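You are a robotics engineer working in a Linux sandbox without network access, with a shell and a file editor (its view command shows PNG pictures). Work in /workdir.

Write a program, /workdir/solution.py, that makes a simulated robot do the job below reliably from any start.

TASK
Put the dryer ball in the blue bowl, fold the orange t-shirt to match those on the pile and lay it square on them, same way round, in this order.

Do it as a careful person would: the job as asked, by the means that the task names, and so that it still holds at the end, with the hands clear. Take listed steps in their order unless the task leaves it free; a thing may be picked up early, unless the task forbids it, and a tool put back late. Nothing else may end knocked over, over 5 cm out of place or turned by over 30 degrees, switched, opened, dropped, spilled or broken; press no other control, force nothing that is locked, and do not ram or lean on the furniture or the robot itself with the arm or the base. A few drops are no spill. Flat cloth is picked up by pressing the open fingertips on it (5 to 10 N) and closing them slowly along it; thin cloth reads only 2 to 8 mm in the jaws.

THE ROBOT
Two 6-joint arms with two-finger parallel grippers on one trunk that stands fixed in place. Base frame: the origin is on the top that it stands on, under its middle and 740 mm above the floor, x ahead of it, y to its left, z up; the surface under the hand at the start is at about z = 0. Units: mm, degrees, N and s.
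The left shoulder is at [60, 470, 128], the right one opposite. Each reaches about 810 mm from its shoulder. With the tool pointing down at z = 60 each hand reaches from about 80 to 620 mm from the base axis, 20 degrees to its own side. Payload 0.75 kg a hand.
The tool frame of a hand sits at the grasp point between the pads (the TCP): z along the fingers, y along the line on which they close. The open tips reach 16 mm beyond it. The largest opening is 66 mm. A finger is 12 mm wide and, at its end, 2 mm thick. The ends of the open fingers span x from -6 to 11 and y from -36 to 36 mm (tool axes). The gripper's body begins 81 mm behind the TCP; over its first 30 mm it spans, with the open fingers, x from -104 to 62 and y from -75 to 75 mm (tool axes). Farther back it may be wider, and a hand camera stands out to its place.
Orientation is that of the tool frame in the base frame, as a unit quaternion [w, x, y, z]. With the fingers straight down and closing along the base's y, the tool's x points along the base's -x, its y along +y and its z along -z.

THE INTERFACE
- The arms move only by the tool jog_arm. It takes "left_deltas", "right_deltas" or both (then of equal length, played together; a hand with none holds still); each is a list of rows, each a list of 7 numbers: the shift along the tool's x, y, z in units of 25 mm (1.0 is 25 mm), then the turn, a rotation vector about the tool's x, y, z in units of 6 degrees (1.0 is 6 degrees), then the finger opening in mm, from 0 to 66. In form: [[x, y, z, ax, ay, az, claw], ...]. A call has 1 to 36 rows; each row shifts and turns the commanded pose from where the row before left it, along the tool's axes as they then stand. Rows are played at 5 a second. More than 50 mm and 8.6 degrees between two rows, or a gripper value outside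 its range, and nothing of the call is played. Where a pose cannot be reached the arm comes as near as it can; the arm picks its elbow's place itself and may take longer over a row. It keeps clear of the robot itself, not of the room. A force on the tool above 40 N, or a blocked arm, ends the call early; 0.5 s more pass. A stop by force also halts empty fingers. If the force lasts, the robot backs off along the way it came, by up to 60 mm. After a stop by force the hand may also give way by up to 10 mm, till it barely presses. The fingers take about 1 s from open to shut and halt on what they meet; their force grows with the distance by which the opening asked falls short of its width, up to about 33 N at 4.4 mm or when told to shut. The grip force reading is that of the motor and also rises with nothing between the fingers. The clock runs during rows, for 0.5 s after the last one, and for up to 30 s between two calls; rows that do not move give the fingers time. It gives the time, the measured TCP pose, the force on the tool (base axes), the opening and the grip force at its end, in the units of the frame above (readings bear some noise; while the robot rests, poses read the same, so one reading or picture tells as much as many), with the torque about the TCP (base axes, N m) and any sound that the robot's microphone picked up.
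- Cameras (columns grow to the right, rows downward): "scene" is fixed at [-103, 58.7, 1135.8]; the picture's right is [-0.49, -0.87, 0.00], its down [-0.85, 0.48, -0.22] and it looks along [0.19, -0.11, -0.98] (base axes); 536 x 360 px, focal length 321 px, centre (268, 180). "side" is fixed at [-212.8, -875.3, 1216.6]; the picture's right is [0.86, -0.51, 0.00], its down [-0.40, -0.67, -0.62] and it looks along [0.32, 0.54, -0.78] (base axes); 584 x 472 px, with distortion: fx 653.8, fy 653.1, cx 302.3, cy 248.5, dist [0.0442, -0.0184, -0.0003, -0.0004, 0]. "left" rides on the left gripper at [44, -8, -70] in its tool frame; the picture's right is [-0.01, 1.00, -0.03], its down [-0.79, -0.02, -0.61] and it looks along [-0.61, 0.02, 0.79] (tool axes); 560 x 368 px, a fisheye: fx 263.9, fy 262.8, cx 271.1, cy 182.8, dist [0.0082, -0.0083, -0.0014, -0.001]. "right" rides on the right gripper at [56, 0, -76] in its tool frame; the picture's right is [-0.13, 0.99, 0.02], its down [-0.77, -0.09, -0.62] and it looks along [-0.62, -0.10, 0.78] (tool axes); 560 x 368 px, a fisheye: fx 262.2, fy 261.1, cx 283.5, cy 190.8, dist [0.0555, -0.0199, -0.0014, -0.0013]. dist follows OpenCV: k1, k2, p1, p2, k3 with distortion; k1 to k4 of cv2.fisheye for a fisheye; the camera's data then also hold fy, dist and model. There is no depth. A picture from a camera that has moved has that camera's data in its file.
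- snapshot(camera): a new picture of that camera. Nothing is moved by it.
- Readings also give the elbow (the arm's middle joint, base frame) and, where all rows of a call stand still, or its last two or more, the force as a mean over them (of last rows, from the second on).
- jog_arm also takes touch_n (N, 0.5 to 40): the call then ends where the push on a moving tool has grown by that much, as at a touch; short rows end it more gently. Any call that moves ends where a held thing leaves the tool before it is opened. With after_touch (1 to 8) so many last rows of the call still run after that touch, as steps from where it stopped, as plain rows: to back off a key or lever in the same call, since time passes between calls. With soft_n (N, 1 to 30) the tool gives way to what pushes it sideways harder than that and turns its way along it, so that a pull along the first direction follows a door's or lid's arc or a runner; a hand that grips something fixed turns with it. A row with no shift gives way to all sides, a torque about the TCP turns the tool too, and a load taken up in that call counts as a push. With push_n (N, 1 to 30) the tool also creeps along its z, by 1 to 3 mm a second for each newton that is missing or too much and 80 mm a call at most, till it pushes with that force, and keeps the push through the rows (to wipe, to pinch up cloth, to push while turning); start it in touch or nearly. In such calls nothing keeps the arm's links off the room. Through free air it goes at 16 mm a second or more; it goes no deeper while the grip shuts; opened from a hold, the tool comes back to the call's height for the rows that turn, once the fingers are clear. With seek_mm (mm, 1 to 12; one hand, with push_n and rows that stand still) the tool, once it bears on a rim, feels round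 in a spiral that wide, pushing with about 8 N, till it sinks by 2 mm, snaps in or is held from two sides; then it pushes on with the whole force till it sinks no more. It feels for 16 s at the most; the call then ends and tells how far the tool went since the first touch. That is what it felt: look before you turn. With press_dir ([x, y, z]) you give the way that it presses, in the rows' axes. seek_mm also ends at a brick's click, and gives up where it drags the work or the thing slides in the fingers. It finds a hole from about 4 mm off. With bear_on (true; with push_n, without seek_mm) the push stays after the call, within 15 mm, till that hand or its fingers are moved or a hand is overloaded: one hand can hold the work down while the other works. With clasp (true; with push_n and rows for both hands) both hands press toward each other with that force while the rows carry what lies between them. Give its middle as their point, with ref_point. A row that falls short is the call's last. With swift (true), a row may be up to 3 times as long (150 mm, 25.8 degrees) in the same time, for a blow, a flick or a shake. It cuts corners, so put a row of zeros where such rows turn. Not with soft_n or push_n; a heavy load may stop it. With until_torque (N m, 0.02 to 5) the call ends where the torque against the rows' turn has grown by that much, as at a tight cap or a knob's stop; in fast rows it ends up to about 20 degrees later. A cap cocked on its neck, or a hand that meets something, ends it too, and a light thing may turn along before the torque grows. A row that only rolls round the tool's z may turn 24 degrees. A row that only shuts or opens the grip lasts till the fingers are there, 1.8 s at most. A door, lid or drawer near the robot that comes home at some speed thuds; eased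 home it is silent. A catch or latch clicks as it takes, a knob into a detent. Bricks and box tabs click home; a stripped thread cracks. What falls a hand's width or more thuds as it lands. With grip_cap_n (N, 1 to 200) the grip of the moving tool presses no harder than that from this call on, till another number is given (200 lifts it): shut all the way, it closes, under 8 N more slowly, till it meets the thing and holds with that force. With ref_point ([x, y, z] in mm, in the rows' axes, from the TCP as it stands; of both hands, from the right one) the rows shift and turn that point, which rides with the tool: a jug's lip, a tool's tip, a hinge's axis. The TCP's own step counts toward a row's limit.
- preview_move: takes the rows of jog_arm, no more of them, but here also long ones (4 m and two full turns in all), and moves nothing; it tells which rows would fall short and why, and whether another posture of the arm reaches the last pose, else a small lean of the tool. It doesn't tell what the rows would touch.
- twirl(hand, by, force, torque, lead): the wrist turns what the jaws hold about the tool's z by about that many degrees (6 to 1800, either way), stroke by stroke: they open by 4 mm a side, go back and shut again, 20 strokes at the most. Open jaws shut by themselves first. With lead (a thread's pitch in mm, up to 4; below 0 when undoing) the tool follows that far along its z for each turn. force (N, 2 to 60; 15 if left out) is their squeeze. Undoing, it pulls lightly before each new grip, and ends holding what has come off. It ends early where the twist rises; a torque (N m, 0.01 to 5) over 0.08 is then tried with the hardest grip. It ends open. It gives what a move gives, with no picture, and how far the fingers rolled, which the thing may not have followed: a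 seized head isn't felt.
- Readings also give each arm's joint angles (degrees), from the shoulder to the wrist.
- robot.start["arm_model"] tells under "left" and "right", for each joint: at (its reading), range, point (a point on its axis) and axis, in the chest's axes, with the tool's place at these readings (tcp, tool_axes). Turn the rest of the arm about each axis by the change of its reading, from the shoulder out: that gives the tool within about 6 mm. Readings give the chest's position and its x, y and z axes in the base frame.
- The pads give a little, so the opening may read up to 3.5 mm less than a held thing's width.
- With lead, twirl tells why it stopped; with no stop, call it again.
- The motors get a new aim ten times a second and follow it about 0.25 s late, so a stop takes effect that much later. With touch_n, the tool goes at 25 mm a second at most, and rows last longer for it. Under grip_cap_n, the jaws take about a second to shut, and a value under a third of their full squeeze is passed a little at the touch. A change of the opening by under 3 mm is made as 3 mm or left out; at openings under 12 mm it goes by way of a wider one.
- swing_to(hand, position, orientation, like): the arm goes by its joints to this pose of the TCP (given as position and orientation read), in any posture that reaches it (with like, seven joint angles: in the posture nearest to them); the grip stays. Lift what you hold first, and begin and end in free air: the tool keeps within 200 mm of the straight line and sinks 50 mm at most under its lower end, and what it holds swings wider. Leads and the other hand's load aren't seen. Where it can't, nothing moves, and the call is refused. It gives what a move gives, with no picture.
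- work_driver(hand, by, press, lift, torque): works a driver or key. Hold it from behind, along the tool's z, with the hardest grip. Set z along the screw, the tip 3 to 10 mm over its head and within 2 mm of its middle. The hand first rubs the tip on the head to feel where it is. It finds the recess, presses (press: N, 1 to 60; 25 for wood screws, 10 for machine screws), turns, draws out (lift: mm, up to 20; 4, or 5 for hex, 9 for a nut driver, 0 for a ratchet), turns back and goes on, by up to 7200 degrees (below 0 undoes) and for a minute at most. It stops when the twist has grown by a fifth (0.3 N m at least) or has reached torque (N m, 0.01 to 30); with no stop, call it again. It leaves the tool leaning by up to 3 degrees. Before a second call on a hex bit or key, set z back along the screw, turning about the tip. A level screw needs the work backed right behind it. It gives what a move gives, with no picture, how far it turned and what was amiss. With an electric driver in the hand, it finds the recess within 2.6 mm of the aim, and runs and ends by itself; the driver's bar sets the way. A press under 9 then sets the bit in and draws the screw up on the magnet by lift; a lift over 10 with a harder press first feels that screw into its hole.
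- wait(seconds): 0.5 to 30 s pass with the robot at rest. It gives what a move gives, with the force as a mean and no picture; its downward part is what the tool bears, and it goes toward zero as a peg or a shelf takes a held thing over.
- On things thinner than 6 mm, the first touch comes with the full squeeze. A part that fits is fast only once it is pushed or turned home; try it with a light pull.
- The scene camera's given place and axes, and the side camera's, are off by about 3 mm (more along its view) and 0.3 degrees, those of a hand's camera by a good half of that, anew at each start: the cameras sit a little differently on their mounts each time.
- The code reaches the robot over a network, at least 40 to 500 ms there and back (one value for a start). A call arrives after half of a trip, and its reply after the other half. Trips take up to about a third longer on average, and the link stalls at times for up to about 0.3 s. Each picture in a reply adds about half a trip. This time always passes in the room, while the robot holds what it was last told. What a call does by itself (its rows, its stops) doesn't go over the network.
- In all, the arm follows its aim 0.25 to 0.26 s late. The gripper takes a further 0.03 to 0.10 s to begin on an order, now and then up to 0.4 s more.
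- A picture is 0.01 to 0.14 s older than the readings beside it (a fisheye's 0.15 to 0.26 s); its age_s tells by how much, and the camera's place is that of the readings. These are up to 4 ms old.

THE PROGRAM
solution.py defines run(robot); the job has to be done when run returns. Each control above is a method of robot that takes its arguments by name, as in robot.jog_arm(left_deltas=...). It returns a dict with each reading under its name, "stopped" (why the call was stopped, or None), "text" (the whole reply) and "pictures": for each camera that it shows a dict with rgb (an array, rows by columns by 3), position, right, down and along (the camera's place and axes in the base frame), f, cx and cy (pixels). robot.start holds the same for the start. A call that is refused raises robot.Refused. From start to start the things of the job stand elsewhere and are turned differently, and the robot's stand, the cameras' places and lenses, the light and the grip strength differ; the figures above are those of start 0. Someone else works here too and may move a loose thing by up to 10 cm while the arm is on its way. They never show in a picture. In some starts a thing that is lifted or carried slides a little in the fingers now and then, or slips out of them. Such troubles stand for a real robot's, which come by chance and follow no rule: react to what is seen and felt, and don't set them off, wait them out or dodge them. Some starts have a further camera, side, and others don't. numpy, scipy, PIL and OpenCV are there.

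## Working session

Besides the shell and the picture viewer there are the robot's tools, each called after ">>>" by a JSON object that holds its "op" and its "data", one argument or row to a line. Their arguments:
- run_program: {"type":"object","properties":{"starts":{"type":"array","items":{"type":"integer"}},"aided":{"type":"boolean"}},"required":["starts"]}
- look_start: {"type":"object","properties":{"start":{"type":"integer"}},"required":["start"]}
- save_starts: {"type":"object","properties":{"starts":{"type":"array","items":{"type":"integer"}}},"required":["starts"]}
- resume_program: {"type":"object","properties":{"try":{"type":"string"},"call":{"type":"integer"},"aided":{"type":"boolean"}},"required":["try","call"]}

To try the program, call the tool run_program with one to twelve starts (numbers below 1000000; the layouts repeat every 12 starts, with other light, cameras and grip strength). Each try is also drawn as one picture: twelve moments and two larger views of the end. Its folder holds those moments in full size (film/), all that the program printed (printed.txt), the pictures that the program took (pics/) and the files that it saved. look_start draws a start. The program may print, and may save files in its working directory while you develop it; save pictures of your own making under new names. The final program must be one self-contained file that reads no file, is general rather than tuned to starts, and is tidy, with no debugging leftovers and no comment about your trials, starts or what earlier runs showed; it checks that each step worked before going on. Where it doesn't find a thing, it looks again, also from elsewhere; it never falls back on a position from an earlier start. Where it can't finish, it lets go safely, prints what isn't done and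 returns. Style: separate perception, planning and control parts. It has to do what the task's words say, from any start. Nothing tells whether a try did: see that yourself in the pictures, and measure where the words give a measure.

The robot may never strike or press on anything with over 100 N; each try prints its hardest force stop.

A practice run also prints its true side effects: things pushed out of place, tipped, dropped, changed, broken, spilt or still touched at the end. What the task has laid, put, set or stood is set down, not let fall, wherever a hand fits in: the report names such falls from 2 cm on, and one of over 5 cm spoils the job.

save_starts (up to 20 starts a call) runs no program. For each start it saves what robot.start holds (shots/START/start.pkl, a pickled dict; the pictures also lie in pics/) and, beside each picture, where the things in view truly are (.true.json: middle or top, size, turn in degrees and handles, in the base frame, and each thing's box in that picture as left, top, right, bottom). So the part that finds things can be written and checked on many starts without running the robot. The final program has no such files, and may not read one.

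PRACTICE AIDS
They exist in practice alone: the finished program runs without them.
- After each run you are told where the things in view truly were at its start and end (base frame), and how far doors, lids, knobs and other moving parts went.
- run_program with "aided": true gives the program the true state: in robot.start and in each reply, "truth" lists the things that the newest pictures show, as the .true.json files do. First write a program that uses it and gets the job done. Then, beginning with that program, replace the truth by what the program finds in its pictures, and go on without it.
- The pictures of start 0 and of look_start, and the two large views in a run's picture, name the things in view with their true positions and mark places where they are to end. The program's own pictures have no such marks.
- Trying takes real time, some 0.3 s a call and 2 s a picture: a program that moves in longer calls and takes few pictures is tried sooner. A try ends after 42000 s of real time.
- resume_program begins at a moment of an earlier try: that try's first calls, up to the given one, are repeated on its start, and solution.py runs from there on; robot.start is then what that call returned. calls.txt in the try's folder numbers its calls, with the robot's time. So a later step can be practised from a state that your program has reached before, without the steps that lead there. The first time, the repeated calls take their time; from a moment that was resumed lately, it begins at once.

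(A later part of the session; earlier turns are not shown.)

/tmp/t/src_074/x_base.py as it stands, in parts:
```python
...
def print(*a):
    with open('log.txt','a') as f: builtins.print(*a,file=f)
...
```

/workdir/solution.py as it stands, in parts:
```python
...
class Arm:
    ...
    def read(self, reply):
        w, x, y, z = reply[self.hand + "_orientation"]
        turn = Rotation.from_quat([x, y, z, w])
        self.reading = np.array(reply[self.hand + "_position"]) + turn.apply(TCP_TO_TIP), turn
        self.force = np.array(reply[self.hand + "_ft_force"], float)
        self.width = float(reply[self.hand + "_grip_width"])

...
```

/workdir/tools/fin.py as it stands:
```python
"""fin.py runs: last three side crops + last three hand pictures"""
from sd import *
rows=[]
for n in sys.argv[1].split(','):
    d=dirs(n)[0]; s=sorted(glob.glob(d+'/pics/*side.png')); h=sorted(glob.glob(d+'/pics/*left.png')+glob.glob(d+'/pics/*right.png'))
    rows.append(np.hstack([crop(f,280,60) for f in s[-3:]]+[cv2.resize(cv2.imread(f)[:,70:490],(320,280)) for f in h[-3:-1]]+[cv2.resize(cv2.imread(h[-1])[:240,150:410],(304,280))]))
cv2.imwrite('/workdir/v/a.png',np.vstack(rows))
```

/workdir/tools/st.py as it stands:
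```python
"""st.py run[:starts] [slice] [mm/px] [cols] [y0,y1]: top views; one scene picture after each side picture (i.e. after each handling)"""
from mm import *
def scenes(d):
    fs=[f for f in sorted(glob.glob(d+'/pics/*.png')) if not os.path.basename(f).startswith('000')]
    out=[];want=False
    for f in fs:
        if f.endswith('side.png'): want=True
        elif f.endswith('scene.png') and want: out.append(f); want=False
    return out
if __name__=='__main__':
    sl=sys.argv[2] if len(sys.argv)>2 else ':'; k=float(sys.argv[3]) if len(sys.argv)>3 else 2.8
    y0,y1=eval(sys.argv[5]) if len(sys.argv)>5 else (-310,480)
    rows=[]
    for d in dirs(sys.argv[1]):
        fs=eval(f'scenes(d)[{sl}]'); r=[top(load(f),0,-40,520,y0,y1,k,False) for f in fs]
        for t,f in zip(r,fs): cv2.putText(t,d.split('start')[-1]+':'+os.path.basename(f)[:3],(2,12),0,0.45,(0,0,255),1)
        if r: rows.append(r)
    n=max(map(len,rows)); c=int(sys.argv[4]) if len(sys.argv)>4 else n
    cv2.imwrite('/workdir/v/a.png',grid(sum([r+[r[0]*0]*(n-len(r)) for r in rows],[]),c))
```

View /workdir/v/a.png

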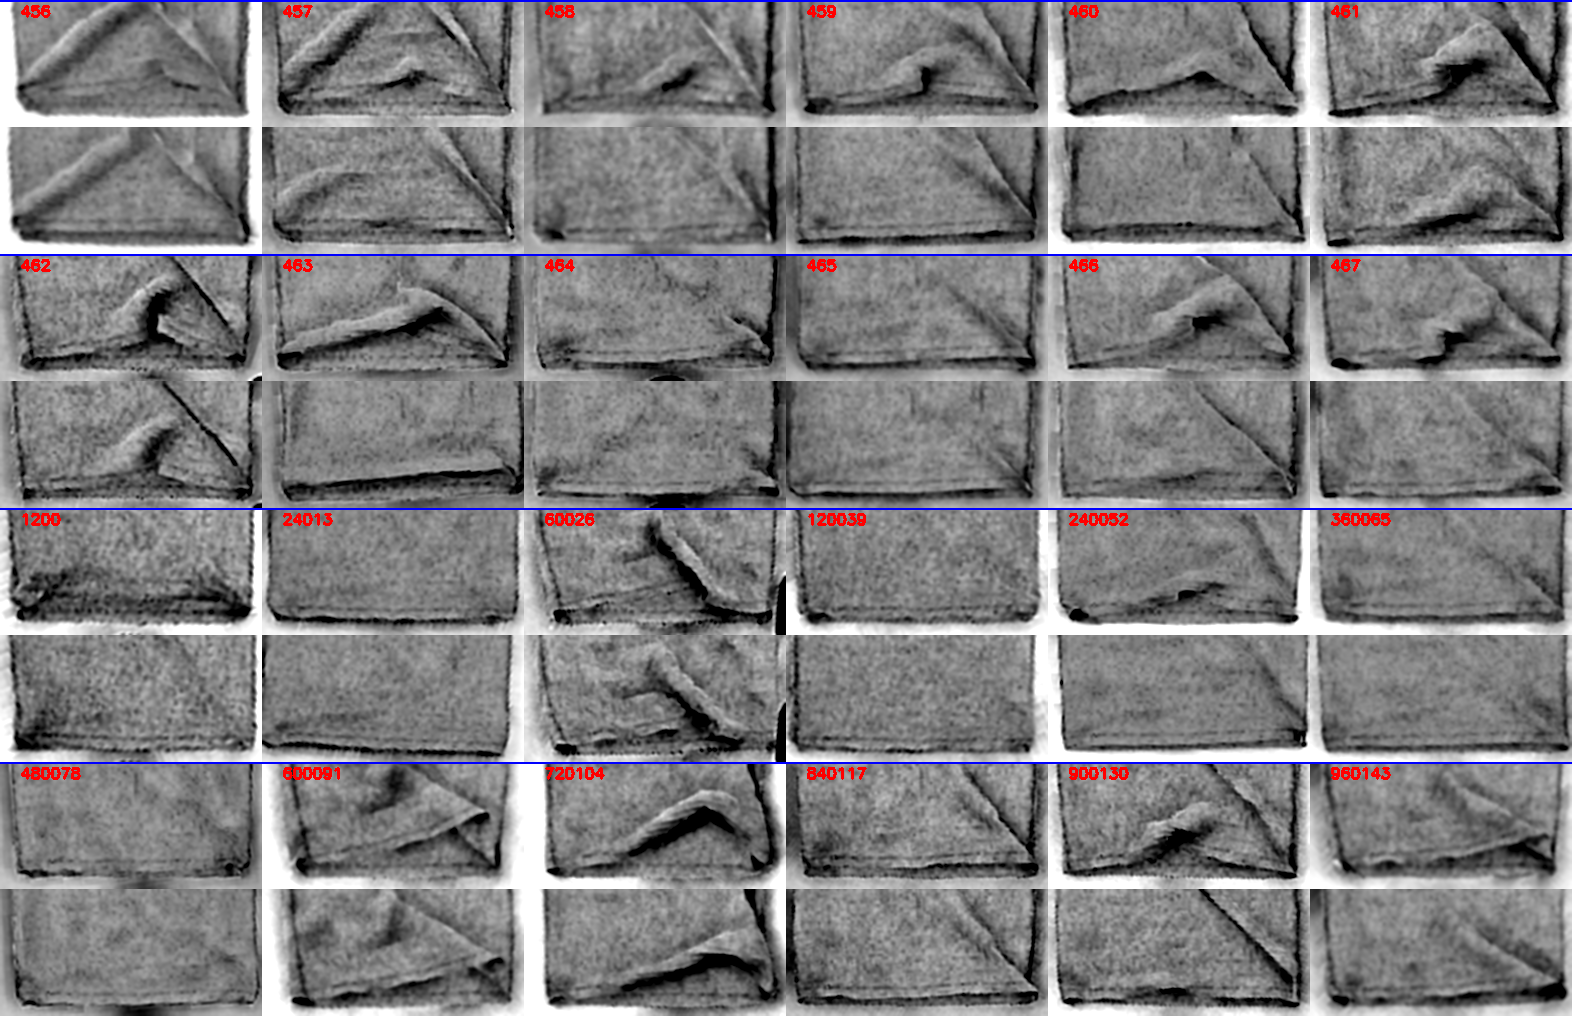

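```bash
cd /workdir; md5sum solution.py /tmp/t/final_074.py; wc solution.py; ls runs | tail -15; grep -n "open(\|pickle\|truth\|imwrite\|savez" solution.py | head; python -c "import ast;ast.parse(open('solution.py').read());print('ok')"
```

```text
b71f68a57ec7f80cc7b1c2b3267544a6  solution.py
b71f68a57ec7f80cc7b1c2b3267544a6  /tmp/t/final_074.py
 1910 10493 91376 solution.py
071_start445
072_start445
073_start24013
074_start456
074_start457
074_start458
074_start459
074_start460
074_start461
074_start462
074_start463
074_start464
074_start465
074_start466
074_start467
ok
```

```bash
cd /workdir; wc -l src/*.py; grep -n "^def \|^class \|^    def " src/5_*.py
```

```text
   213 src/1_geometry.py
   486 src/2_perception.py
   523 src/3_planning.py
   246 src/4_control.py
   442 src/5_task.py
   118 src/x_base.py
    76 src/x_debug.py
    90 src/x_exp.py
  2194 total
14:class Job:
17:    def __init__(self, robot):
24:    def attempt(self, name, step, tries):
32:    def persist(self, step, tries):
42:    def free_hands(self):
56:    def search(self, finder, name, side, colour=None, z=0.0):
81:    def locate_pile(self):
84:    def locate_stacked_shirt(self):
90:    def locate_parcel(self):
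96:    def locate_ball(self, expected=np.inf):
99:    def look_at_shirt(self, z=CLOTH_LEVEL):
118:    def survey(self):
123:    def get_bearings(self):
134:    def ball_is_home(self):
137:    def put_ball_in_bowl(self):
158:    def sight_bowl(self, hand, bowl):
167:    def pick_ball(self, hand, ball):
187:    def carry_ball(self, hand, spot):
193:    def move_ball_to(self, hand, spot):
204:    def approach(self, plan, deeper, z):
219:    def take(self, plan, z=CLOTH_LEVEL, spread=2.5):
232:    def follow_shirt(self):
238:    def carry(self, paths):
244:    def lay(self, paths):
248:    def handle(self, plan, *sight):
253:    def spread_shirt(self):
269:    def fold_side(self, hand):
283:    def fold_sides(self):
287:    def clear_hem(self):
299:    def fold_in_half(self):
314:    def track_pile(self):
324:    def slide_pile(self, shift, goal):
331:    def make_room(self):
339:    def bring_pile_in_reach(self, parcel, hang):
356:    def put_pile_back(self):
364:    def lift_parcel(self, parcel, hang, inset):
381:    def stack(self):
400:    def ends_short(self, side):
404:    def unroll_shoulders(self):
411:    def square_up(self):
428:def run(robot):
```

```bash
cd /workdir; sed -n 200,442p src/5_task.py
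```

```text
        self.rig.move({hand: [Waypoint(arm.goal.tip + 60 * UP, speed=80)]})

    # ---- handling cloth --------------------------------------------------------------

    def approach(self, plan, deeper, z):
        """Plan a handling and bring the hands above its grips; anew if the shirt is moved meanwhile."""
        level, middle = min(z, PARCEL_LEVEL), np.inf
        for _ in range(5):
            shirt = self.look_at_shirt(level)
            self.handling = plan(shirt, deeper)
            self.rig.travel({hand: grip[0]._replace(tip=grip[0].tip + (z + 36) * UP)
                             for hand, grip in self.handling.grips.items()})
            false_alarm = np.linalg.norm(shirt.middle - middle) < 4
            if false_alarm or not has_moved(self.rig.picture("scene"), orange, level, shirt.mask):
                return self.handling
            middle = shirt.middle
            self.follow_shirt()
        raise Setback("the t-shirt does not stay in its place")

    def take(self, plan, z=CLOTH_LEVEL, spread=2.5):
        """Pinch the cloth for a handling; after a miss, farther in."""
        for deeper in (0, 6, 12, 15, 15):
            handling = self.approach(plan, deeper, z)
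            for hand in handling.grips:
                self.rig.picture(hand, self.shirt.outline, z, spread)
            with suppress(Setback):
                self.rig.pinch(handling.grips, 9.0)
                if all(self.arms[hand].holds for hand in handling.grips):
                    return handling
            self.rig.let_go(handling.grips)
        raise Setback("the fingers did not catch the cloth")

    def follow_shirt(self):
        """The shirt has moved: shift the frame of its body along with it."""
        if self.body:
            before, after = Frame(self.shirt.middle, 0), Frame(self.look_at_shirt().middle, 0)
            self.body = self.body._replace(frame=self.body.frame.carried(before, after))

    def carry(self, paths):
        self.rig.move(paths)
        if not all(self.arms[hand].holds for hand in paths):
            raise Setback("the cloth slipped out of the fingers")
        return {hand: path[-1] for hand, path in paths.items()}

    def lay(self, paths):
        self.rig.move(paths)
        self.rig.let_go(paths)

    def handle(self, plan, *sight):
        self.lay(self.take(plan, *sight).paths)

    # ---- folding ---------------------------------------------------------------------

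    def spread_shirt(self):
        """Bring the shirt to lie flat and face down, with its hem toward the robot."""
        self.make_room()
        for _ in range(7):
            shirt = self.look_at_shirt()
            self.body = body = fit_body(shirt.outline)
            if body is None or body.match < 0.6:
                self.handle(lambda *cloth: stretching(*cloth, self.room), 20, 8)
            elif not lies_spread(shirt, body):
                self.handle(lambda *cloth: spreading(*cloth, self.body, self.room))
            else:
                self.rig.stroke(flattening(body))
                self.body = fit_body(self.look_at_shirt().outline) or body
                return
        raise Setback("the t-shirt could not be spread out")

    def fold_side(self, hand):
        """Lay the sleeve over, then the hem's corner. The other side shows how the shirt turns meanwhile."""
        side = SIDE[hand]
        margins = self.look_at_shirt().margins(self.body.frame, -side)
        for _ in range(5):
            if self.shirt.half_width(self.body.frame, 320, side) > 135:
                self.handle(lambda *cloth: sleeve_fold(*cloth, self.body, hand, self.room))
            elif flares(self.shirt, self.body, side):
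                self.handle(lambda *cloth: corner_fold(*cloth, self.body, hand, self.room), 5, 4)
            else:
                return
            self.body = realigned(self.body, self.look_at_shirt(), -side, margins)
        raise Setback(f"the t-shirt's {hand} side did not stay folded")

    def fold_sides(self):
        for hand in HANDS:
            self.fold_side(hand)

    def clear_hem(self):
        """Draw the strip ahead till the fingers fit between its hem and the trunk."""
        for _ in range(4):
            shirt = self.look_at_shirt()
            grips = drawing_in(shirt, 0, self.body, self.rig.fits).grips
            if all(self.rig.fits(hand, grip[0]) for hand, grip in grips.items()):
                return
            strip = box_around(shirt.mask, self.body.frame.angle)
            self.rig.stroke(shifting(strip, strip.frame.moved(12), 2 * CLOTH_LEVEL))
            self.follow_shirt()
        raise Setback("the t-shirt's hem lies too close to the trunk")

    def fold_in_half(self):
        """Lay the hem over toward the collar, which is looked for while the hem is held up."""
        if box_around(self.look_at_shirt().mask, self.body.frame.angle).length > 300:
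            self.clear_hem()
            handling = self.take(lambda *cloth: drawing_in(*cloth, self.body, self.rig.fits), 6, 4)
            frame = self.shirt.centre_line(self.body.frame, 40, 330)
            self.carry(handling.paths)
            collar = find_collar([self.rig.picture(camera) for camera in ("scene", *HANDS)], frame)
            if collar is None:
                raise Setback("the t-shirt's collar was not seen")
            self.lay(half_fold(handling.grips, collar))
        self.locate_parcel()

    # ---- the pile --------------------------------------------------------------------

    def track_pile(self):
        """Look how far the pile is from home. Once covered, it has moved as the shirt on top has."""
        if self.top_shirt is None:
            pile = self.locate_pile()
        else:
            pile, before, self.top_shirt = self.room.pile, self.top_shirt, self.locate_stacked_shirt()
            pile = pile._replace(frame=pile.frame.carried(before.frame, self.top_shirt.frame))
        self.room = self.room.with_pile(pile)
        return self.pile_home.to_local(pile.frame.origin)[1]

    def slide_pile(self, shift, goal):
        first, *rest = sliding(self.room.pile, shift, goal)
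        self.rig.travel({"left": first}, 130)
        self.rig.feel_table("left", first.tip, first.turn)
        self.rig.move({"left": [first, *rest]})
        self.rig.travel({"left": parked("left")}, 140)

    def make_room(self):
        self.survey()
        distance = self.room.slide_for_room()
        if distance:
            shift = self.track_pile()
            self.slide_pile(shift, shift + distance)
            self.track_pile()

    def bring_pile_in_reach(self, parcel, hang):
        """Gives how far beyond its place on the pile the hands can then take the parcel."""
        reaches = self.arms["right"].command_for
        for least in (24, 16, 8, 0):
            shift = self.track_pile()
            beyond = reach_beyond(self.room.pile, parcel, hang, reaches)
            if beyond >= least:
                return min(beyond, 34)
            goal = slide_for_reach(self.room.pile, shift, parcel, hang, reaches)
            parcel = self.locate_parcel()
            place = making_way(parcel, hang, self.room.with_pile(slid(self.room.pile, shift, goal)))
            if np.linalg.norm(place.origin - parcel.frame.origin) > 15:
                self.rig.stroke(shifting(parcel, place, PARCEL_LEVEL))
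                self.rig.park()
            self.slide_pile(shift, goal)
        raise Setback("the pile could not be brought within reach")

    def put_pile_back(self):
        for tolerance in (18, 18, 25, 35):
            shift = self.track_pile()
            if abs(shift) < tolerance:
                return
            self.slide_pile(shift, 0)
        raise Setback("the pile did not slide back")

    def lift_parcel(self, parcel, hang, inset):
        """Lift the parcel and give the hands' holds.

        If its lower half stays behind, or the pile is moved meanwhile, lay it back and give None.
        """
        pile = teal(from_above(self.rig.picture("scene"), PILE_TOP)[0])
        handling = self.take(lambda cloth, deeper: lifting(cloth, deeper + inset, parcel, hang),
                             PARCEL_LEVEL, 4)
        parcel = box_around(self.shirt.mask, parcel.frame.angle)
        holds = self.carry(handling.paths)
        picture = self.rig.picture("scene")
        whole = Shirt([picture], PARCEL_LEVEL).far_end(parcel.frame)[0] < parcel.length / 2 - 12
        if whole and not has_moved(picture, teal, PILE_TOP, pile):
            return holds
        self.lay(laying_back(handling, holds))
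        return None

    def stack(self):
        for inset in (0, 8, 16):
            parcel = self.locate_parcel()
            hang = parcel.length - HEM_SHORT - 19 - inset
            beyond = self.bring_pile_in_reach(parcel, hang)
            holds = self.lift_parcel(parcel, hang, inset)
            if holds:
                break
        else:
            raise Setback("the folded t-shirt could not be lifted whole")
        holds = self.carry(stacking(holds, parcel, hang, self.room.pile, beyond))
        self.rig.let_go(HANDS)
        with suppress(Setback):
            self.rig.stroke(smoothing(holds))
        parcel = self.persist(self.locate_stacked_shirt, 2)
        if self.room.pile.distance(parcel.frame.origin) > -30:
            raise Setback("the t-shirt did not stay on the pile")
        self.top_shirt = parcel

    def ends_short(self, side):
        """Whether a shoulder of the stacked shirt ends short, as it does when it lies turned back."""
        return self.shirt.shoulder_length(self.top_shirt, side) < self.room.pile.grown(PILE_RIM).length - 27

    def unroll_shoulders(self):
        for side in (-1, 1, -1, 1):
            if self.ends_short(side):
                with suppress(Setback):
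                    self.rig.stroke(unrolling(self.shirt, self.top_shirt, side))
                self.top_shirt = self.locate_stacked_shirt()

    def square_up(self):
        """Neaten the folded shirt, shift it if it lies off the pile's middle, and check how it lies."""
        self.unroll_shoulders()
        pile = self.room.pile
        for tolerance in (16, 21, 25):
            if self.top_shirt.mismatch(self.top_shirt._replace(frame=pile.frame)) < tolerance:
                break
            self.rig.stroke(shifting(self.top_shirt, pile.frame, STACK_LEVEL))
            self.top_shirt = self.locate_stacked_shirt()
        if not shows_front(self.shirt, self.top_shirt):
            raise Setback("the folded t-shirt does not lie the same way round as the others")
        if self.top_shirt.mismatch(pile.grown(PILE_RIM)) > 25:
            raise Setback("the folded t-shirt's edges do not match the pile's")
        if any(map(self.ends_short, SIDE.values())):
            raise Setback("a shoulder of the folded t-shirt does not lie flat")


def run(robot):
    job = Job(robot)
    steps = [("finding the things on the table", job.get_bearings, 2),
             ("putting the dryer ball in the blue bowl", job.put_ball_in_bowl, 5),
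             ("spreading the t-shirt out", job.spread_shirt, 2),
             ("folding the t-shirt's sides in", job.fold_sides, 3),
             ("folding the t-shirt in half", job.fold_in_half, 3),
             ("laying the t-shirt on the pile", job.stack, 3),
             ("squaring the t-shirt up on the pile", job.square_up, 1)]
    while steps and job.attempt(*steps[0]):
        del steps[0]
    for name, _, _ in steps[1:]:
        print(f"Not done: {name}.")
    if job.pile_home:
        job.attempt("leaving the pile in its place", job.put_pile_back, 2)
```

```bash
cd /workdir; grep -n "^def \|^class \|^    def " src/3_*.py src/2_*.py src/4_*.py | cut -d: -f1-3 | sed 's/src\///' | awk -F: '{printf "%s:%s:%s\n", substr($1,1,1), $2, $3}'; cat /tmp/t/fin.py; cat /tmp/t/side.py
```

```text
3:22:def nearest_hand(point)
3:26:def yaw_closing_along(hand, point, direction, roll=0.0)
3:32:def clears_trunk(hand, tip, turn, opening)
3:40:def standing_turn(hand, spot, closing, least_lean=0, opening=36.0)
3:42:    def awkwardness(option)
3:57:def share_out(things, places)
3:59:    def effort(hands)
3:64:def parked(hand)
3:69:def viewpoint(hand, point, aside=0.0)
3:83:def route(hand, start, goal, height=TRAVEL_HEIGHT)
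3:95:class Room
3:98:    def __init__(self, edge, bowl, pile)
3:102:    def with_pile(self, pile)
3:105:    def clearance(self, points, *others)
3:109:    def has_finger_room(self, tip, outward)
3:114:    def overhang(self, points)
3:117:    def free_spot(self, *others)
3:124:    def lane(self, x)
3:131:    def crowding(self, place)
3:137:    def folding_place(self)
3:148:    def slide_for_room(self)
3:159:def ball_turn(hand, ball, shirt, room)
3:176:def face_grip(spot, turn, opening)
3:181:def edge_grip(held, outward, span, turn)
3:187:def plough_grip(held, inward, span, yaw, thickness)
3:200:def side_grips(shirt, frame, thickness)
3:211:def taut(grips, frame, pull)
3:216:def rolled(hand, ahead, roll, lean)
3:221:def fullest_roll(hand, tip, ahead, lean)
3:228:def stretching(shirt, deeper, room)
3:249:def spreading(shirt, deeper, body, room)
3:272:def flattening(body)
3:283:def laying_back(handling, holds)
3:296:def arch(start, end, rise, first_turn, last_turn)
3:308:def sleeve_fold(shirt, deeper, body, hand, room)
3:331:def corner_fold(shirt, deeper, body, hand, room)
3:357:def drawing_in(shirt, deeper, body, fits)
3:374:def half_fold(grips, collar)
3:385:def lifting(shirt, deeper, parcel, hang)
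3:397:def fold_place(pile, parcel)
3:402:def laying_on(fold, hand, hang, beyond)
3:411:    def turn(back)
3:424:def stacking(holds, parcel, hang, pile, beyond)
3:434:def smoothing(holds)
3:444:def unrolling(shirt, parcel, side)
3:459:def shifting(parcel, place, z)
3:469:def slid(pile, first, last)
3:474:    def on_track(distance)
3:483:def reach_beyond(pile, parcel, hang, reaches)
3:491:def slide_for_reach(pile, distance, parcel, hang, reaches)
3:499:def making_way(parcel, hang, room)
3:506:def sliding(pile, first, last)
2:21:def sampled(image, pixels)
2:26:def level_points(xs, ys, z)
2:31:def balanced(picture)
2:42:def from_above(picture, z)
2:48:def pale(colours, least)
2:52:def deep_blue(colours)
2:57:def teal(colours)
2:62:def orange(colours)
2:71:def largest(mask, within=True)
2:77:def border(mask, smoothing=1.5)
2:88:def outline_of(mask)
2:93:def area(mask)
2:97:def whole_patch(mask, seen, least_area)
2:104:def box_around(mask, toward)
2:117:def ball_rims(picture, image, centres, radius, step)
2:128:def contrast(first, second)
2:134:def roundness(picture, colours, centres, radius, band, step)
2:145:def fit_ball(picture, colours, rough)
2:155:def find_ball(picture, expected=np.inf)
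2:157:    def least_score(spots)
2:177:def burnt_out(picture, ball)
2:183:def glimpse(picture, colour, z)
2:190:def align(picture, scene, colour, z)
2:192:    def top_in(view)
2:208:def find_bowl(picture)
2:218:def ball_in_bowl(picture)
2:227:def find_pile(picture)
2:242:def find_front_edge(picture)
2:261:class Shirt
2:264:    def __init__(self, pictures, z=CLOTH_LEVEL, within=BETWEEN_ARMS)
2:282:    def middle(self)
2:285:    def distance(self, points)
2:290:    def extent(self, point, direction)
2:296:    def half_width(self, frame, along, side)
2:299:    def margins(self, frame, side)
2:302:    def shoulder_length(self, parcel, side)
2:307:    def centre_line(self, frame, *stations)
2:313:    def far_end(self, frame)
2:321:def find_collar(pictures, frame)
2:328:def has_moved(picture, colour, z, mask)
2:337:def shirt_edge_rays(picture)
2:348:def fit_body(outline, widths=(265, 345), length=200)
2:376:def realigned(body, shirt, side, margins)
2:383:def find_sleeves(outline)
2:388:    def flank_length(angle)
2:404:def find_corner(shirt, hem, direction)
2:412:def lies_spread(shirt, body)
2:418:def flares(shirt, body, side)
2:426:def shows_front(shirt, parcel)
2:432:class Calibration
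2:435:    def __init__(self, hand)
2:441:    def error(self, tip, turn)
2:445:    def corrected(self, tip, turn, sign=1)
2:450:    def observe_height(self, tip, turn, z, spread=1.5)
2:457:    def observe_outline(self, tip, turn, eye, rays, outline, z=CLOTH_LEVEL, spread=2.5)
4:14:class Arm
4:17:    def __init__(self, hand, reply)
4:24:    def read(self, reply)
4:31:    def adopt_reading(self)
4:35:    def tip(self)
4:39:    def goal(self)
4:43:    def holds(self)
4:47:    def lag(self)
4:52:    def stiffness(self)
4:56:    def raised(self, tip, turn, angle)
4:60:    def command_for(self, tip, turn)
4:69:    def rows_needed(self, command, speed, swift)
4:75:    def rows_to(self, command, opening, count)
4:90:class Rig
4:93:    def __init__(self, robot)
4:97:    def picture(self, camera, outline=None, z=CLOTH_LEVEL, spread=2.5)
4:108:    def fits(self, hand, waypoint)
4:114:    def travel(self, goals, height=TRAVEL_HEIGHT)
4:118:    def park(self)
4:124:    def swing_aside(self)
4:137:    def move(self, paths, **options)
4:149:    def _legs(self, hand, path)
4:160:    def _play(self, rows, options)
4:174:    def press(self, spots, force)
4:196:    def feel_table(self, hand, spot, turn)
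4:208:    def pinch(self, grips, force)
4:221:    def stroke(self, strokes, force=7.5)
4:235:    def let_go(self, hands)
"""fin.py run[:starts]: last scene picture, redrawn from above at the stack's level, with the pile's first outline; sizes"""
import sys; sys.path[:0]=['/workdir','/workdir/tools']
from st import *
import solution as S
ims=[]
for d in dirs(sys.argv[1]):
    fs=sorted(glob.glob(d+'/pics/*_scene.png')); p=S.Picture(load(fs[-1]))
    later=[S.Picture(load(f)) for f in sorted(glob.glob(d+'/pics/*.png')) if f>fs[-1]]
    for q in later: S.align(q,p,S.orange,S.STACK_LEVEL)
    sh=S.Shirt([p]+later,S.STACK_LEVEL); b=S.box_around(sh.mask,0)
    loc=b.frame.to_local(sh.outline.points); out=np.maximum(np.abs(loc)-[b.length/2,b.width/2],0).max()
    print(d.split('start')[-1],f'L{b.length:.0f} W{b.width:.0f} centre {np.int_(b.frame.origin)} a{b.frame.angle:.0f} fill {sh.area/b.length/b.width:.2f} out {out:.0f} extra pics {len(later)}')
    u,v=np.meshgrid(np.arange(160,-160,-1.0),np.arange(150,-150,-1.0),indexing='ij')
    pts=np.dstack([b.frame.to_world(np.dstack([u,v])),np.full(u.shape,S.STACK_LEVEL)])
    q=later[-1] if later else p
    px=q.project(pts).astype(np.float32)
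    im=cv2.remap(q.rgb,px[...,0],px[...,1],cv2.INTER_CUBIC).clip(0,255).astype(np.uint8)[...,::-1].copy()
    cv2.putText(im,d.split('start')[-1],(2,14),0,0.5,(0,0,255),2); ims.append(im)
cv2.imwrite('/workdir/v/a.png',grid(ims,4))
"""side.py n run:start ...: the last n states (hands away) up to the strip"""
import sys; sys.path[:0]=['/workdir','/workdir/tools']
from st import *
import solution as S
ims=[]; N=int(sys.argv[1])
for d in sum([dirs(a) for a in sys.argv[2:]],[]):
    fs=sorted(glob.glob(d+'/pics/*.png')); k=[f.split('_')[-1][:-4] for f in fs]; no=[int(os.path.basename(f)[:3]) for f in fs]
    i=max(i for i in range(len(fs)-3) if k[i:i+4]==['scene','left','right','scene'])
    j=max(j for j in range(i-3) if k[j:j+6]==['scene','left','right','scene','left','right'])
    row=[]; last=None
    for n in range(1,j):
        if k[n]=='scene' and k[n-1]=='scene' and no[n]==no[n-1]+1:
            m=S.Shirt([S.Picture(load(fs[n]))]).mask
            if last is not None and (m^last).sum()<150: continue
            last=m; t=top(load(fs[n]),0,30,520,-260,200,1.6,False); cv2.putText(t,d.split('start')[-1]+':%d'%no[n],(2,12),0,0.45,(0,0,255),1); row.append(t)
    ims+=row[-N:]
cv2.imwrite('/workdir/v/a.png',grid(ims,N))
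```

```bash
cd /workdir; sed -n 170,396p src/3_planning.py
```

```text
            * tool(yaw, toward_pile * np.interp(room.pile.distance(ball.centre), (35, 60), (10, 0)), yaw))
    if clears_trunk(hand, at_height(ball.centre - 10 * unit(ball.centre), 0), turn, WIDE_OPEN):
        return turn
    return standing_turn(hand, ball.centre, yaw + 90, opening=WIDE_OPEN)


def face_grip(spot, turn, opening):
    """Both fingers gather the cloth toward a spot."""
    return [Waypoint(at_height(spot, 0), turn, width) for width in np.linspace(opening, 0, 5)]


def edge_grip(held, outward, span, turn):
    """One finger stays on the cloth; the other comes from beyond its edge and sweeps that up."""
    return [Waypoint(at_height(held[:2] + width / 2 * heading(outward), 0), turn, width)
            for width in np.linspace(min(span, WIDE_OPEN), 0, 5)]


def plough_grip(held, inward, span, yaw, thickness):
    """One finger pins several layers down; the other, kept lower, ploughs their edge up to it."""
    opening = min(np.hypot(span, thickness), WIDE_OPEN)
    least_tilt = np.degrees(np.arcsin(thickness / opening))
    grip = []
    for share in np.linspace(0, 1, 9):
        width, tilt = opening * (1 - share), least_tilt + (23 - least_tilt) * share
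        back, up = heading(tilt) * width / 2
        tip = at_height(held + (min(20 * share, 5) - back) * heading(inward), up)
        grip.append(Waypoint(tip, tool(yaw, tilt, inward), width))
    return grip


def side_grips(shirt, frame, thickness):
    """Grips on both sides of the parcel, abreast of a frame, as deep as the hands have room for."""
    along, across = frame.to_local(shirt.outline.points).T
    grips = {}
    for hand, side in SIDE.items():
        edge = (side * across[np.abs(along) < 8]).max()
        grips[hand] = plough_grip(frame.to_world((0, side * SIDE_GRIP)), frame.angle - 90 * side,
                                  max(edge + 4 - SIDE_GRIP, 30), frame.angle, thickness)
    return grips


def taut(grips, frame, pull):
    """How far to the left of a frame each hand must be to pull the cloth between the grips taut."""
    return {hand: frame.to_local(grip[-1].tip)[1] + pull * SIDE[hand] for hand, grip in grips.items()}


def rolled(hand, ahead, roll, lean):
    """A hand that points inward from its side of a bearing, rolled over about its fingers."""
    return tool(ahead - roll * SIDE[hand], lean, ahead - 90 * SIDE[hand])


def fullest_roll(hand, tip, ahead, lean):
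    """How far the wrist lets such a hand roll over."""
    rolls = (roll for roll in range(90, 189, 2)
             if 0 < SIDE[hand] * Posture(hand, tip, rolled(hand, ahead, roll, lean)).roll < 164)
    return max(rolls, default=90)


def stretching(shirt, deeper, room):
    """Hold a heap up by its sleeves, then draw it on to the table toward the robot."""
    cuffs = find_sleeves(shirt.outline)
    centre = np.mean([cuff.origin for cuff in cuffs], axis=0)
    low, high = room.lane(150)
    middle = np.clip((max(low, room.lane(340)[0]) + min(high, room.lane(340)[1])) / 2, -60, 60)
    grips, paths = {}, {}
    for hand, cuff in share_out(cuffs, [cuff.origin for cuff in cuffs]).items():
        spot = cuff.to_world((-28 - deeper, 0))
        yaw = yaw_closing_along(hand, spot, cuff.angle + 90, -50)
        grips[hand] = face_grip(spot, tool(yaw), 50.0)
        wide = middle + (215 - deeper) * SIDE[hand]
        end = np.clip(wide, low + 25, high - 25)
        turn = tool(yaw + np.clip(wrapped(-90 - yaw), -35, 35), 20, -70 * SIDE[hand])
        paths[hand] = [Waypoint(at_height(centre + 1.2 * (spot - centre), 150))]
        paths[hand] += [Waypoint(np.array(tip, float), turn) for tip in (
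            (330, wide, 340), (440, wide, 320), (380, wide, 180), (230, (wide + end) / 2, 105),
            (160, end, 65), (150, end, 15))]
    return Handling(grips, paths)


def spreading(shirt, deeper, body, room):
    """Lift the shirt by its hem, let it down beyond the table's edge and draw it in over that."""
    hem, place = (fit_body(shirt.outline) or body).frame, room.folding_place()
    grips, paths = {}, {}
    for hand in HANDS:
        side = SIDE[hand] * np.sign(hem.across[1])
        corner = Frame(find_corner(shirt, hem, side * hem.across - hem.along).origin, hem.angle)
        held, outward = corner.point(15 + deeper, -(16 + deeper) * side), hem.angle + 145 * side
        yaw = outward + 90 * side
        grips[hand] = edge_grip(held, outward, shirt.extent(held, outward) + 8, tool(yaw, 10, yaw))
    half = np.linalg.norm(grips["left"][-1].tip - grips["right"][-1].tip) / 2
    brink = -room.overhang(place.origin)
    stations = ((brink - 90, 470, 0), (brink + 30, 455, 0), (brink + 30, 250, 0), (brink - 40, 95, 10),
                (80, 55, 20), (16 + deeper, 30, 20), (8 + deeper, 11, 20))
    for hand, grip in grips.items():
        inward = place.angle - 90 * SIDE[hand]
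        paths[hand] = [Waypoint(grip[-1].tip + at_height(60 * hem.along, 200))]
        paths[hand] += [Waypoint(place.point(along, half * SIDE[hand], z),
                                 swung(lean, place.angle) * tool(inward, 18, inward))
                        for along, z, lean in stations]
    return Handling(grips, paths)


def flattening(body):
    """Strokes outward along the hem, which take the ridges out of the shirt's back."""
    frame, strokes = body.frame, {}
    for hand, side in SIDE.items():
        inward = frame.angle - 90 * side
        strokes[hand] = [Waypoint(frame.point(along, side * (body.width / 2 - inset), CLOTH_LEVEL),
                                  swung(10, frame.angle) * tool(inward, 20, inward), 0.0, 40)
                         for along, inset in ((24, 36), (21, 15))]
    return strokes


def laying_back(handling, holds):
    """Retrace a handling from where the hands have got to, unless the cloth is already down."""
    if any(hand not in handling.paths or hold.tip[2] < 50 for hand, hold in holds.items()):
        return {hand: [hold] for hand, hold in holds.items()}
    reached = np.argmin(sum(np.linalg.norm([step.tip - hold.tip for step in handling.paths[hand]], axis=1)
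                            for hand, hold in holds.items()))
    paths = {}
    for hand in holds:
        taken = handling.grips[hand][-1]
        paths[hand] = [*handling.paths[hand][reached::-1], taken._replace(tip=taken.tip + 14 * UP, speed=100)]
    return paths


def arch(start, end, rise, first_turn, last_turn):
    """The path on which an edge of cloth is turned over."""
    spin = (last_turn * first_turn.inv()).as_rotvec()
    path = []
    for angle in range(30, 181, 30):
        cos, sin = heading(angle)
        tip = start + (end - start) * (1 - cos) / 2 + rise * np.linalg.norm(end - start) / 2 * sin * UP
        turn = Rotation.from_rotvec(np.clip((angle - 30) / 130, 0, 1) * spin) * first_turn
        path.append(Waypoint(tip, turn, speed=130))
    return path


def sleeve_fold(shirt, deeper, body, hand, room):
    """Lay a hand's sleeve over the back, and with it the upper part of that side."""
    frame, side = body.frame, SIDE[hand]
    spots = GRID[CELL * ndimage.distance_transform_edt(shirt.mask) >= 22 + deeper]
    along, out = (frame.to_local(spots) * [1, side]).T
    skews, merits = (0, 15, 30, 45), []
    for skew in skews:
        outward = heading(frame.angle + side * (90 - skew))
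        fits = (room.overhang(spots + (34 + deeper) * outward) < -16) & np.all(
            [room.clearance(spots + (distance + deeper) * outward) > 19 for distance in (0, 28, 53)], axis=0)
        merits.append(np.where(fits, out - ((along - 335) / 12) ** 2 - 0.3 * skew, -np.inf))
    row, best = np.unravel_index(np.argmax(merits), np.shape(merits))
    held, skew = at_height(spots[best], 4), side * skews[row]
    outward = frame.angle + 90 * side
    doubled = np.interp(out[best] + shirt.extent(held, outward) - body.width / 2, (35, 65), (1, 0))
    ahead = 12 * doubled + (8 * (1 - doubled) if hand == HANDS[1] else 0)
    end = frame.point(along[best] + ahead, side * (room.pile.width - 2 - 23 * doubled - out[best]), 22)
    first_turn = tool(frame.angle - skew, -6 * doubled, outward - skew)
    last_turn = tool(frame.angle + skew, 25, outward)
    return Handling({hand: edge_grip(held, outward - skew, 36 + deeper, first_turn)},
                    {hand: arch(held, end, 0.85, first_turn, last_turn)})


def corner_fold(shirt, deeper, body, hand, room):
    """Lay over the corner of the hem that a folded sleeve has left outside.

    Where the pile or the bowl leaves the outer finger no room, the grip moves up the side.
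    """
    frame, side = body.frame, SIDE[hand]
    corner = find_corner(shirt, frame, side * frame.across - 0.35 * frame.along)
    for shift in range(0, 81, 4):
        skew = max(22 - shift, 0)
        held = corner.point(-26 - deeper, 0) + at_height(shift * heading(corner.angle - 135 * side), 0)
        outward = corner.angle - (44 - skew) * side
        span = shirt.extent(held, outward) + 13
        if room.has_finger_room(held[:2] + span * heading(outward), outward):
            break
    else:
        raise Setback(f"there is no room beside the t-shirt's {hand} corner")
    grip = edge_grip(held, outward, span, tool(outward - 90 * side))
    out = room.pile.width - 7 + 7 * side + 0.7 * deeper - body.width / 2
    end = frame.point(18 + 0.7 * deeper + shift, side * out, 17)
    for back in range(0, 70, 5):
        turn = tool(frame.angle - skew * side, 35, frame.angle + side * (90 + back))
        if clears_trunk(hand, end - [12, 0, 0], turn, 24):
            break
    return Handling({hand: grip}, {hand: arch(held + 4 * UP, end, 1.15, grip[0].turn, turn)})


def drawing_in(shirt, deeper, body, fits):
    """Lift the strip's hem so high that its collar comes in from beyond the table's edge."""
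    strip = box_around(shirt.mask, body.frame.angle)
    frame, grips = strip.frame, {}
    along, across = frame.to_local(shirt.outline.points).T
    for hand, side in SIDE.items():
        out = (side * across[np.abs(along + strip.length / 2 - 30) < 10]).max() - 21
        held = frame.point(along[np.abs(side * across - out) < 7].min() + HEM_GRIP + deeper, side * out)
        for skew in (20, 30, 40):
            outward, yaw = frame.angle + side * (180 - skew), frame.angle + side * (90 - skew)
            grips[hand] = edge_grip(held, outward, shirt.extent(held, outward) + 8, tool(yaw, 14, yaw + 180))
            if fits(hand, grips[hand][0]):
                break
    return Handling(grips, {hand: [Waypoint(grip[-1].tip + at_height(15 * frame.along, 205), speed=130)]
                            for hand, grip in grips.items()})


def half_fold(grips, collar):
    """Lay the lifted hem over to just short of a frame at the collar's end."""
    paths = {}
    for hand, across in taut(grips, collar, 2).items():
        upright = tool(collar.angle + 80 * SIDE[hand], 14, collar.angle - 90 * SIDE[hand])
        paths[hand] = [Waypoint(collar.point(-HEM_GRIP - HEM_SHORT - back, across + 1, z),
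                                swung(lean, collar.angle + 180) * upright, speed=120)
                       for back, z, lean in ((185, 172, 5), (92, 155, 20), (25, 104, 35), (0, 30, 40))]
    return paths


def lifting(shirt, deeper, parcel, hang):
    """Lift the parcel, which lies face down, near its collar end till it stands on its fold."""
    parcel = box_around(shirt.mask, parcel.frame.angle)
    held = parcel.frame.moved(hang - parcel.length / 2)
    grips = side_grips(shirt, held, 9 + deeper / 6)
    return Handling(grips, {
        hand: [Waypoint(held.point(-back * hang, across, up * hang),
                        rolled(hand, held.angle, roll, lean), speed=140)
               for back, up, roll, lean in ((0.2, 0.55, 45, 45), (0.7, 1, 85, 55))]
        for hand, across in taut(grips, held, 20).items()})
```

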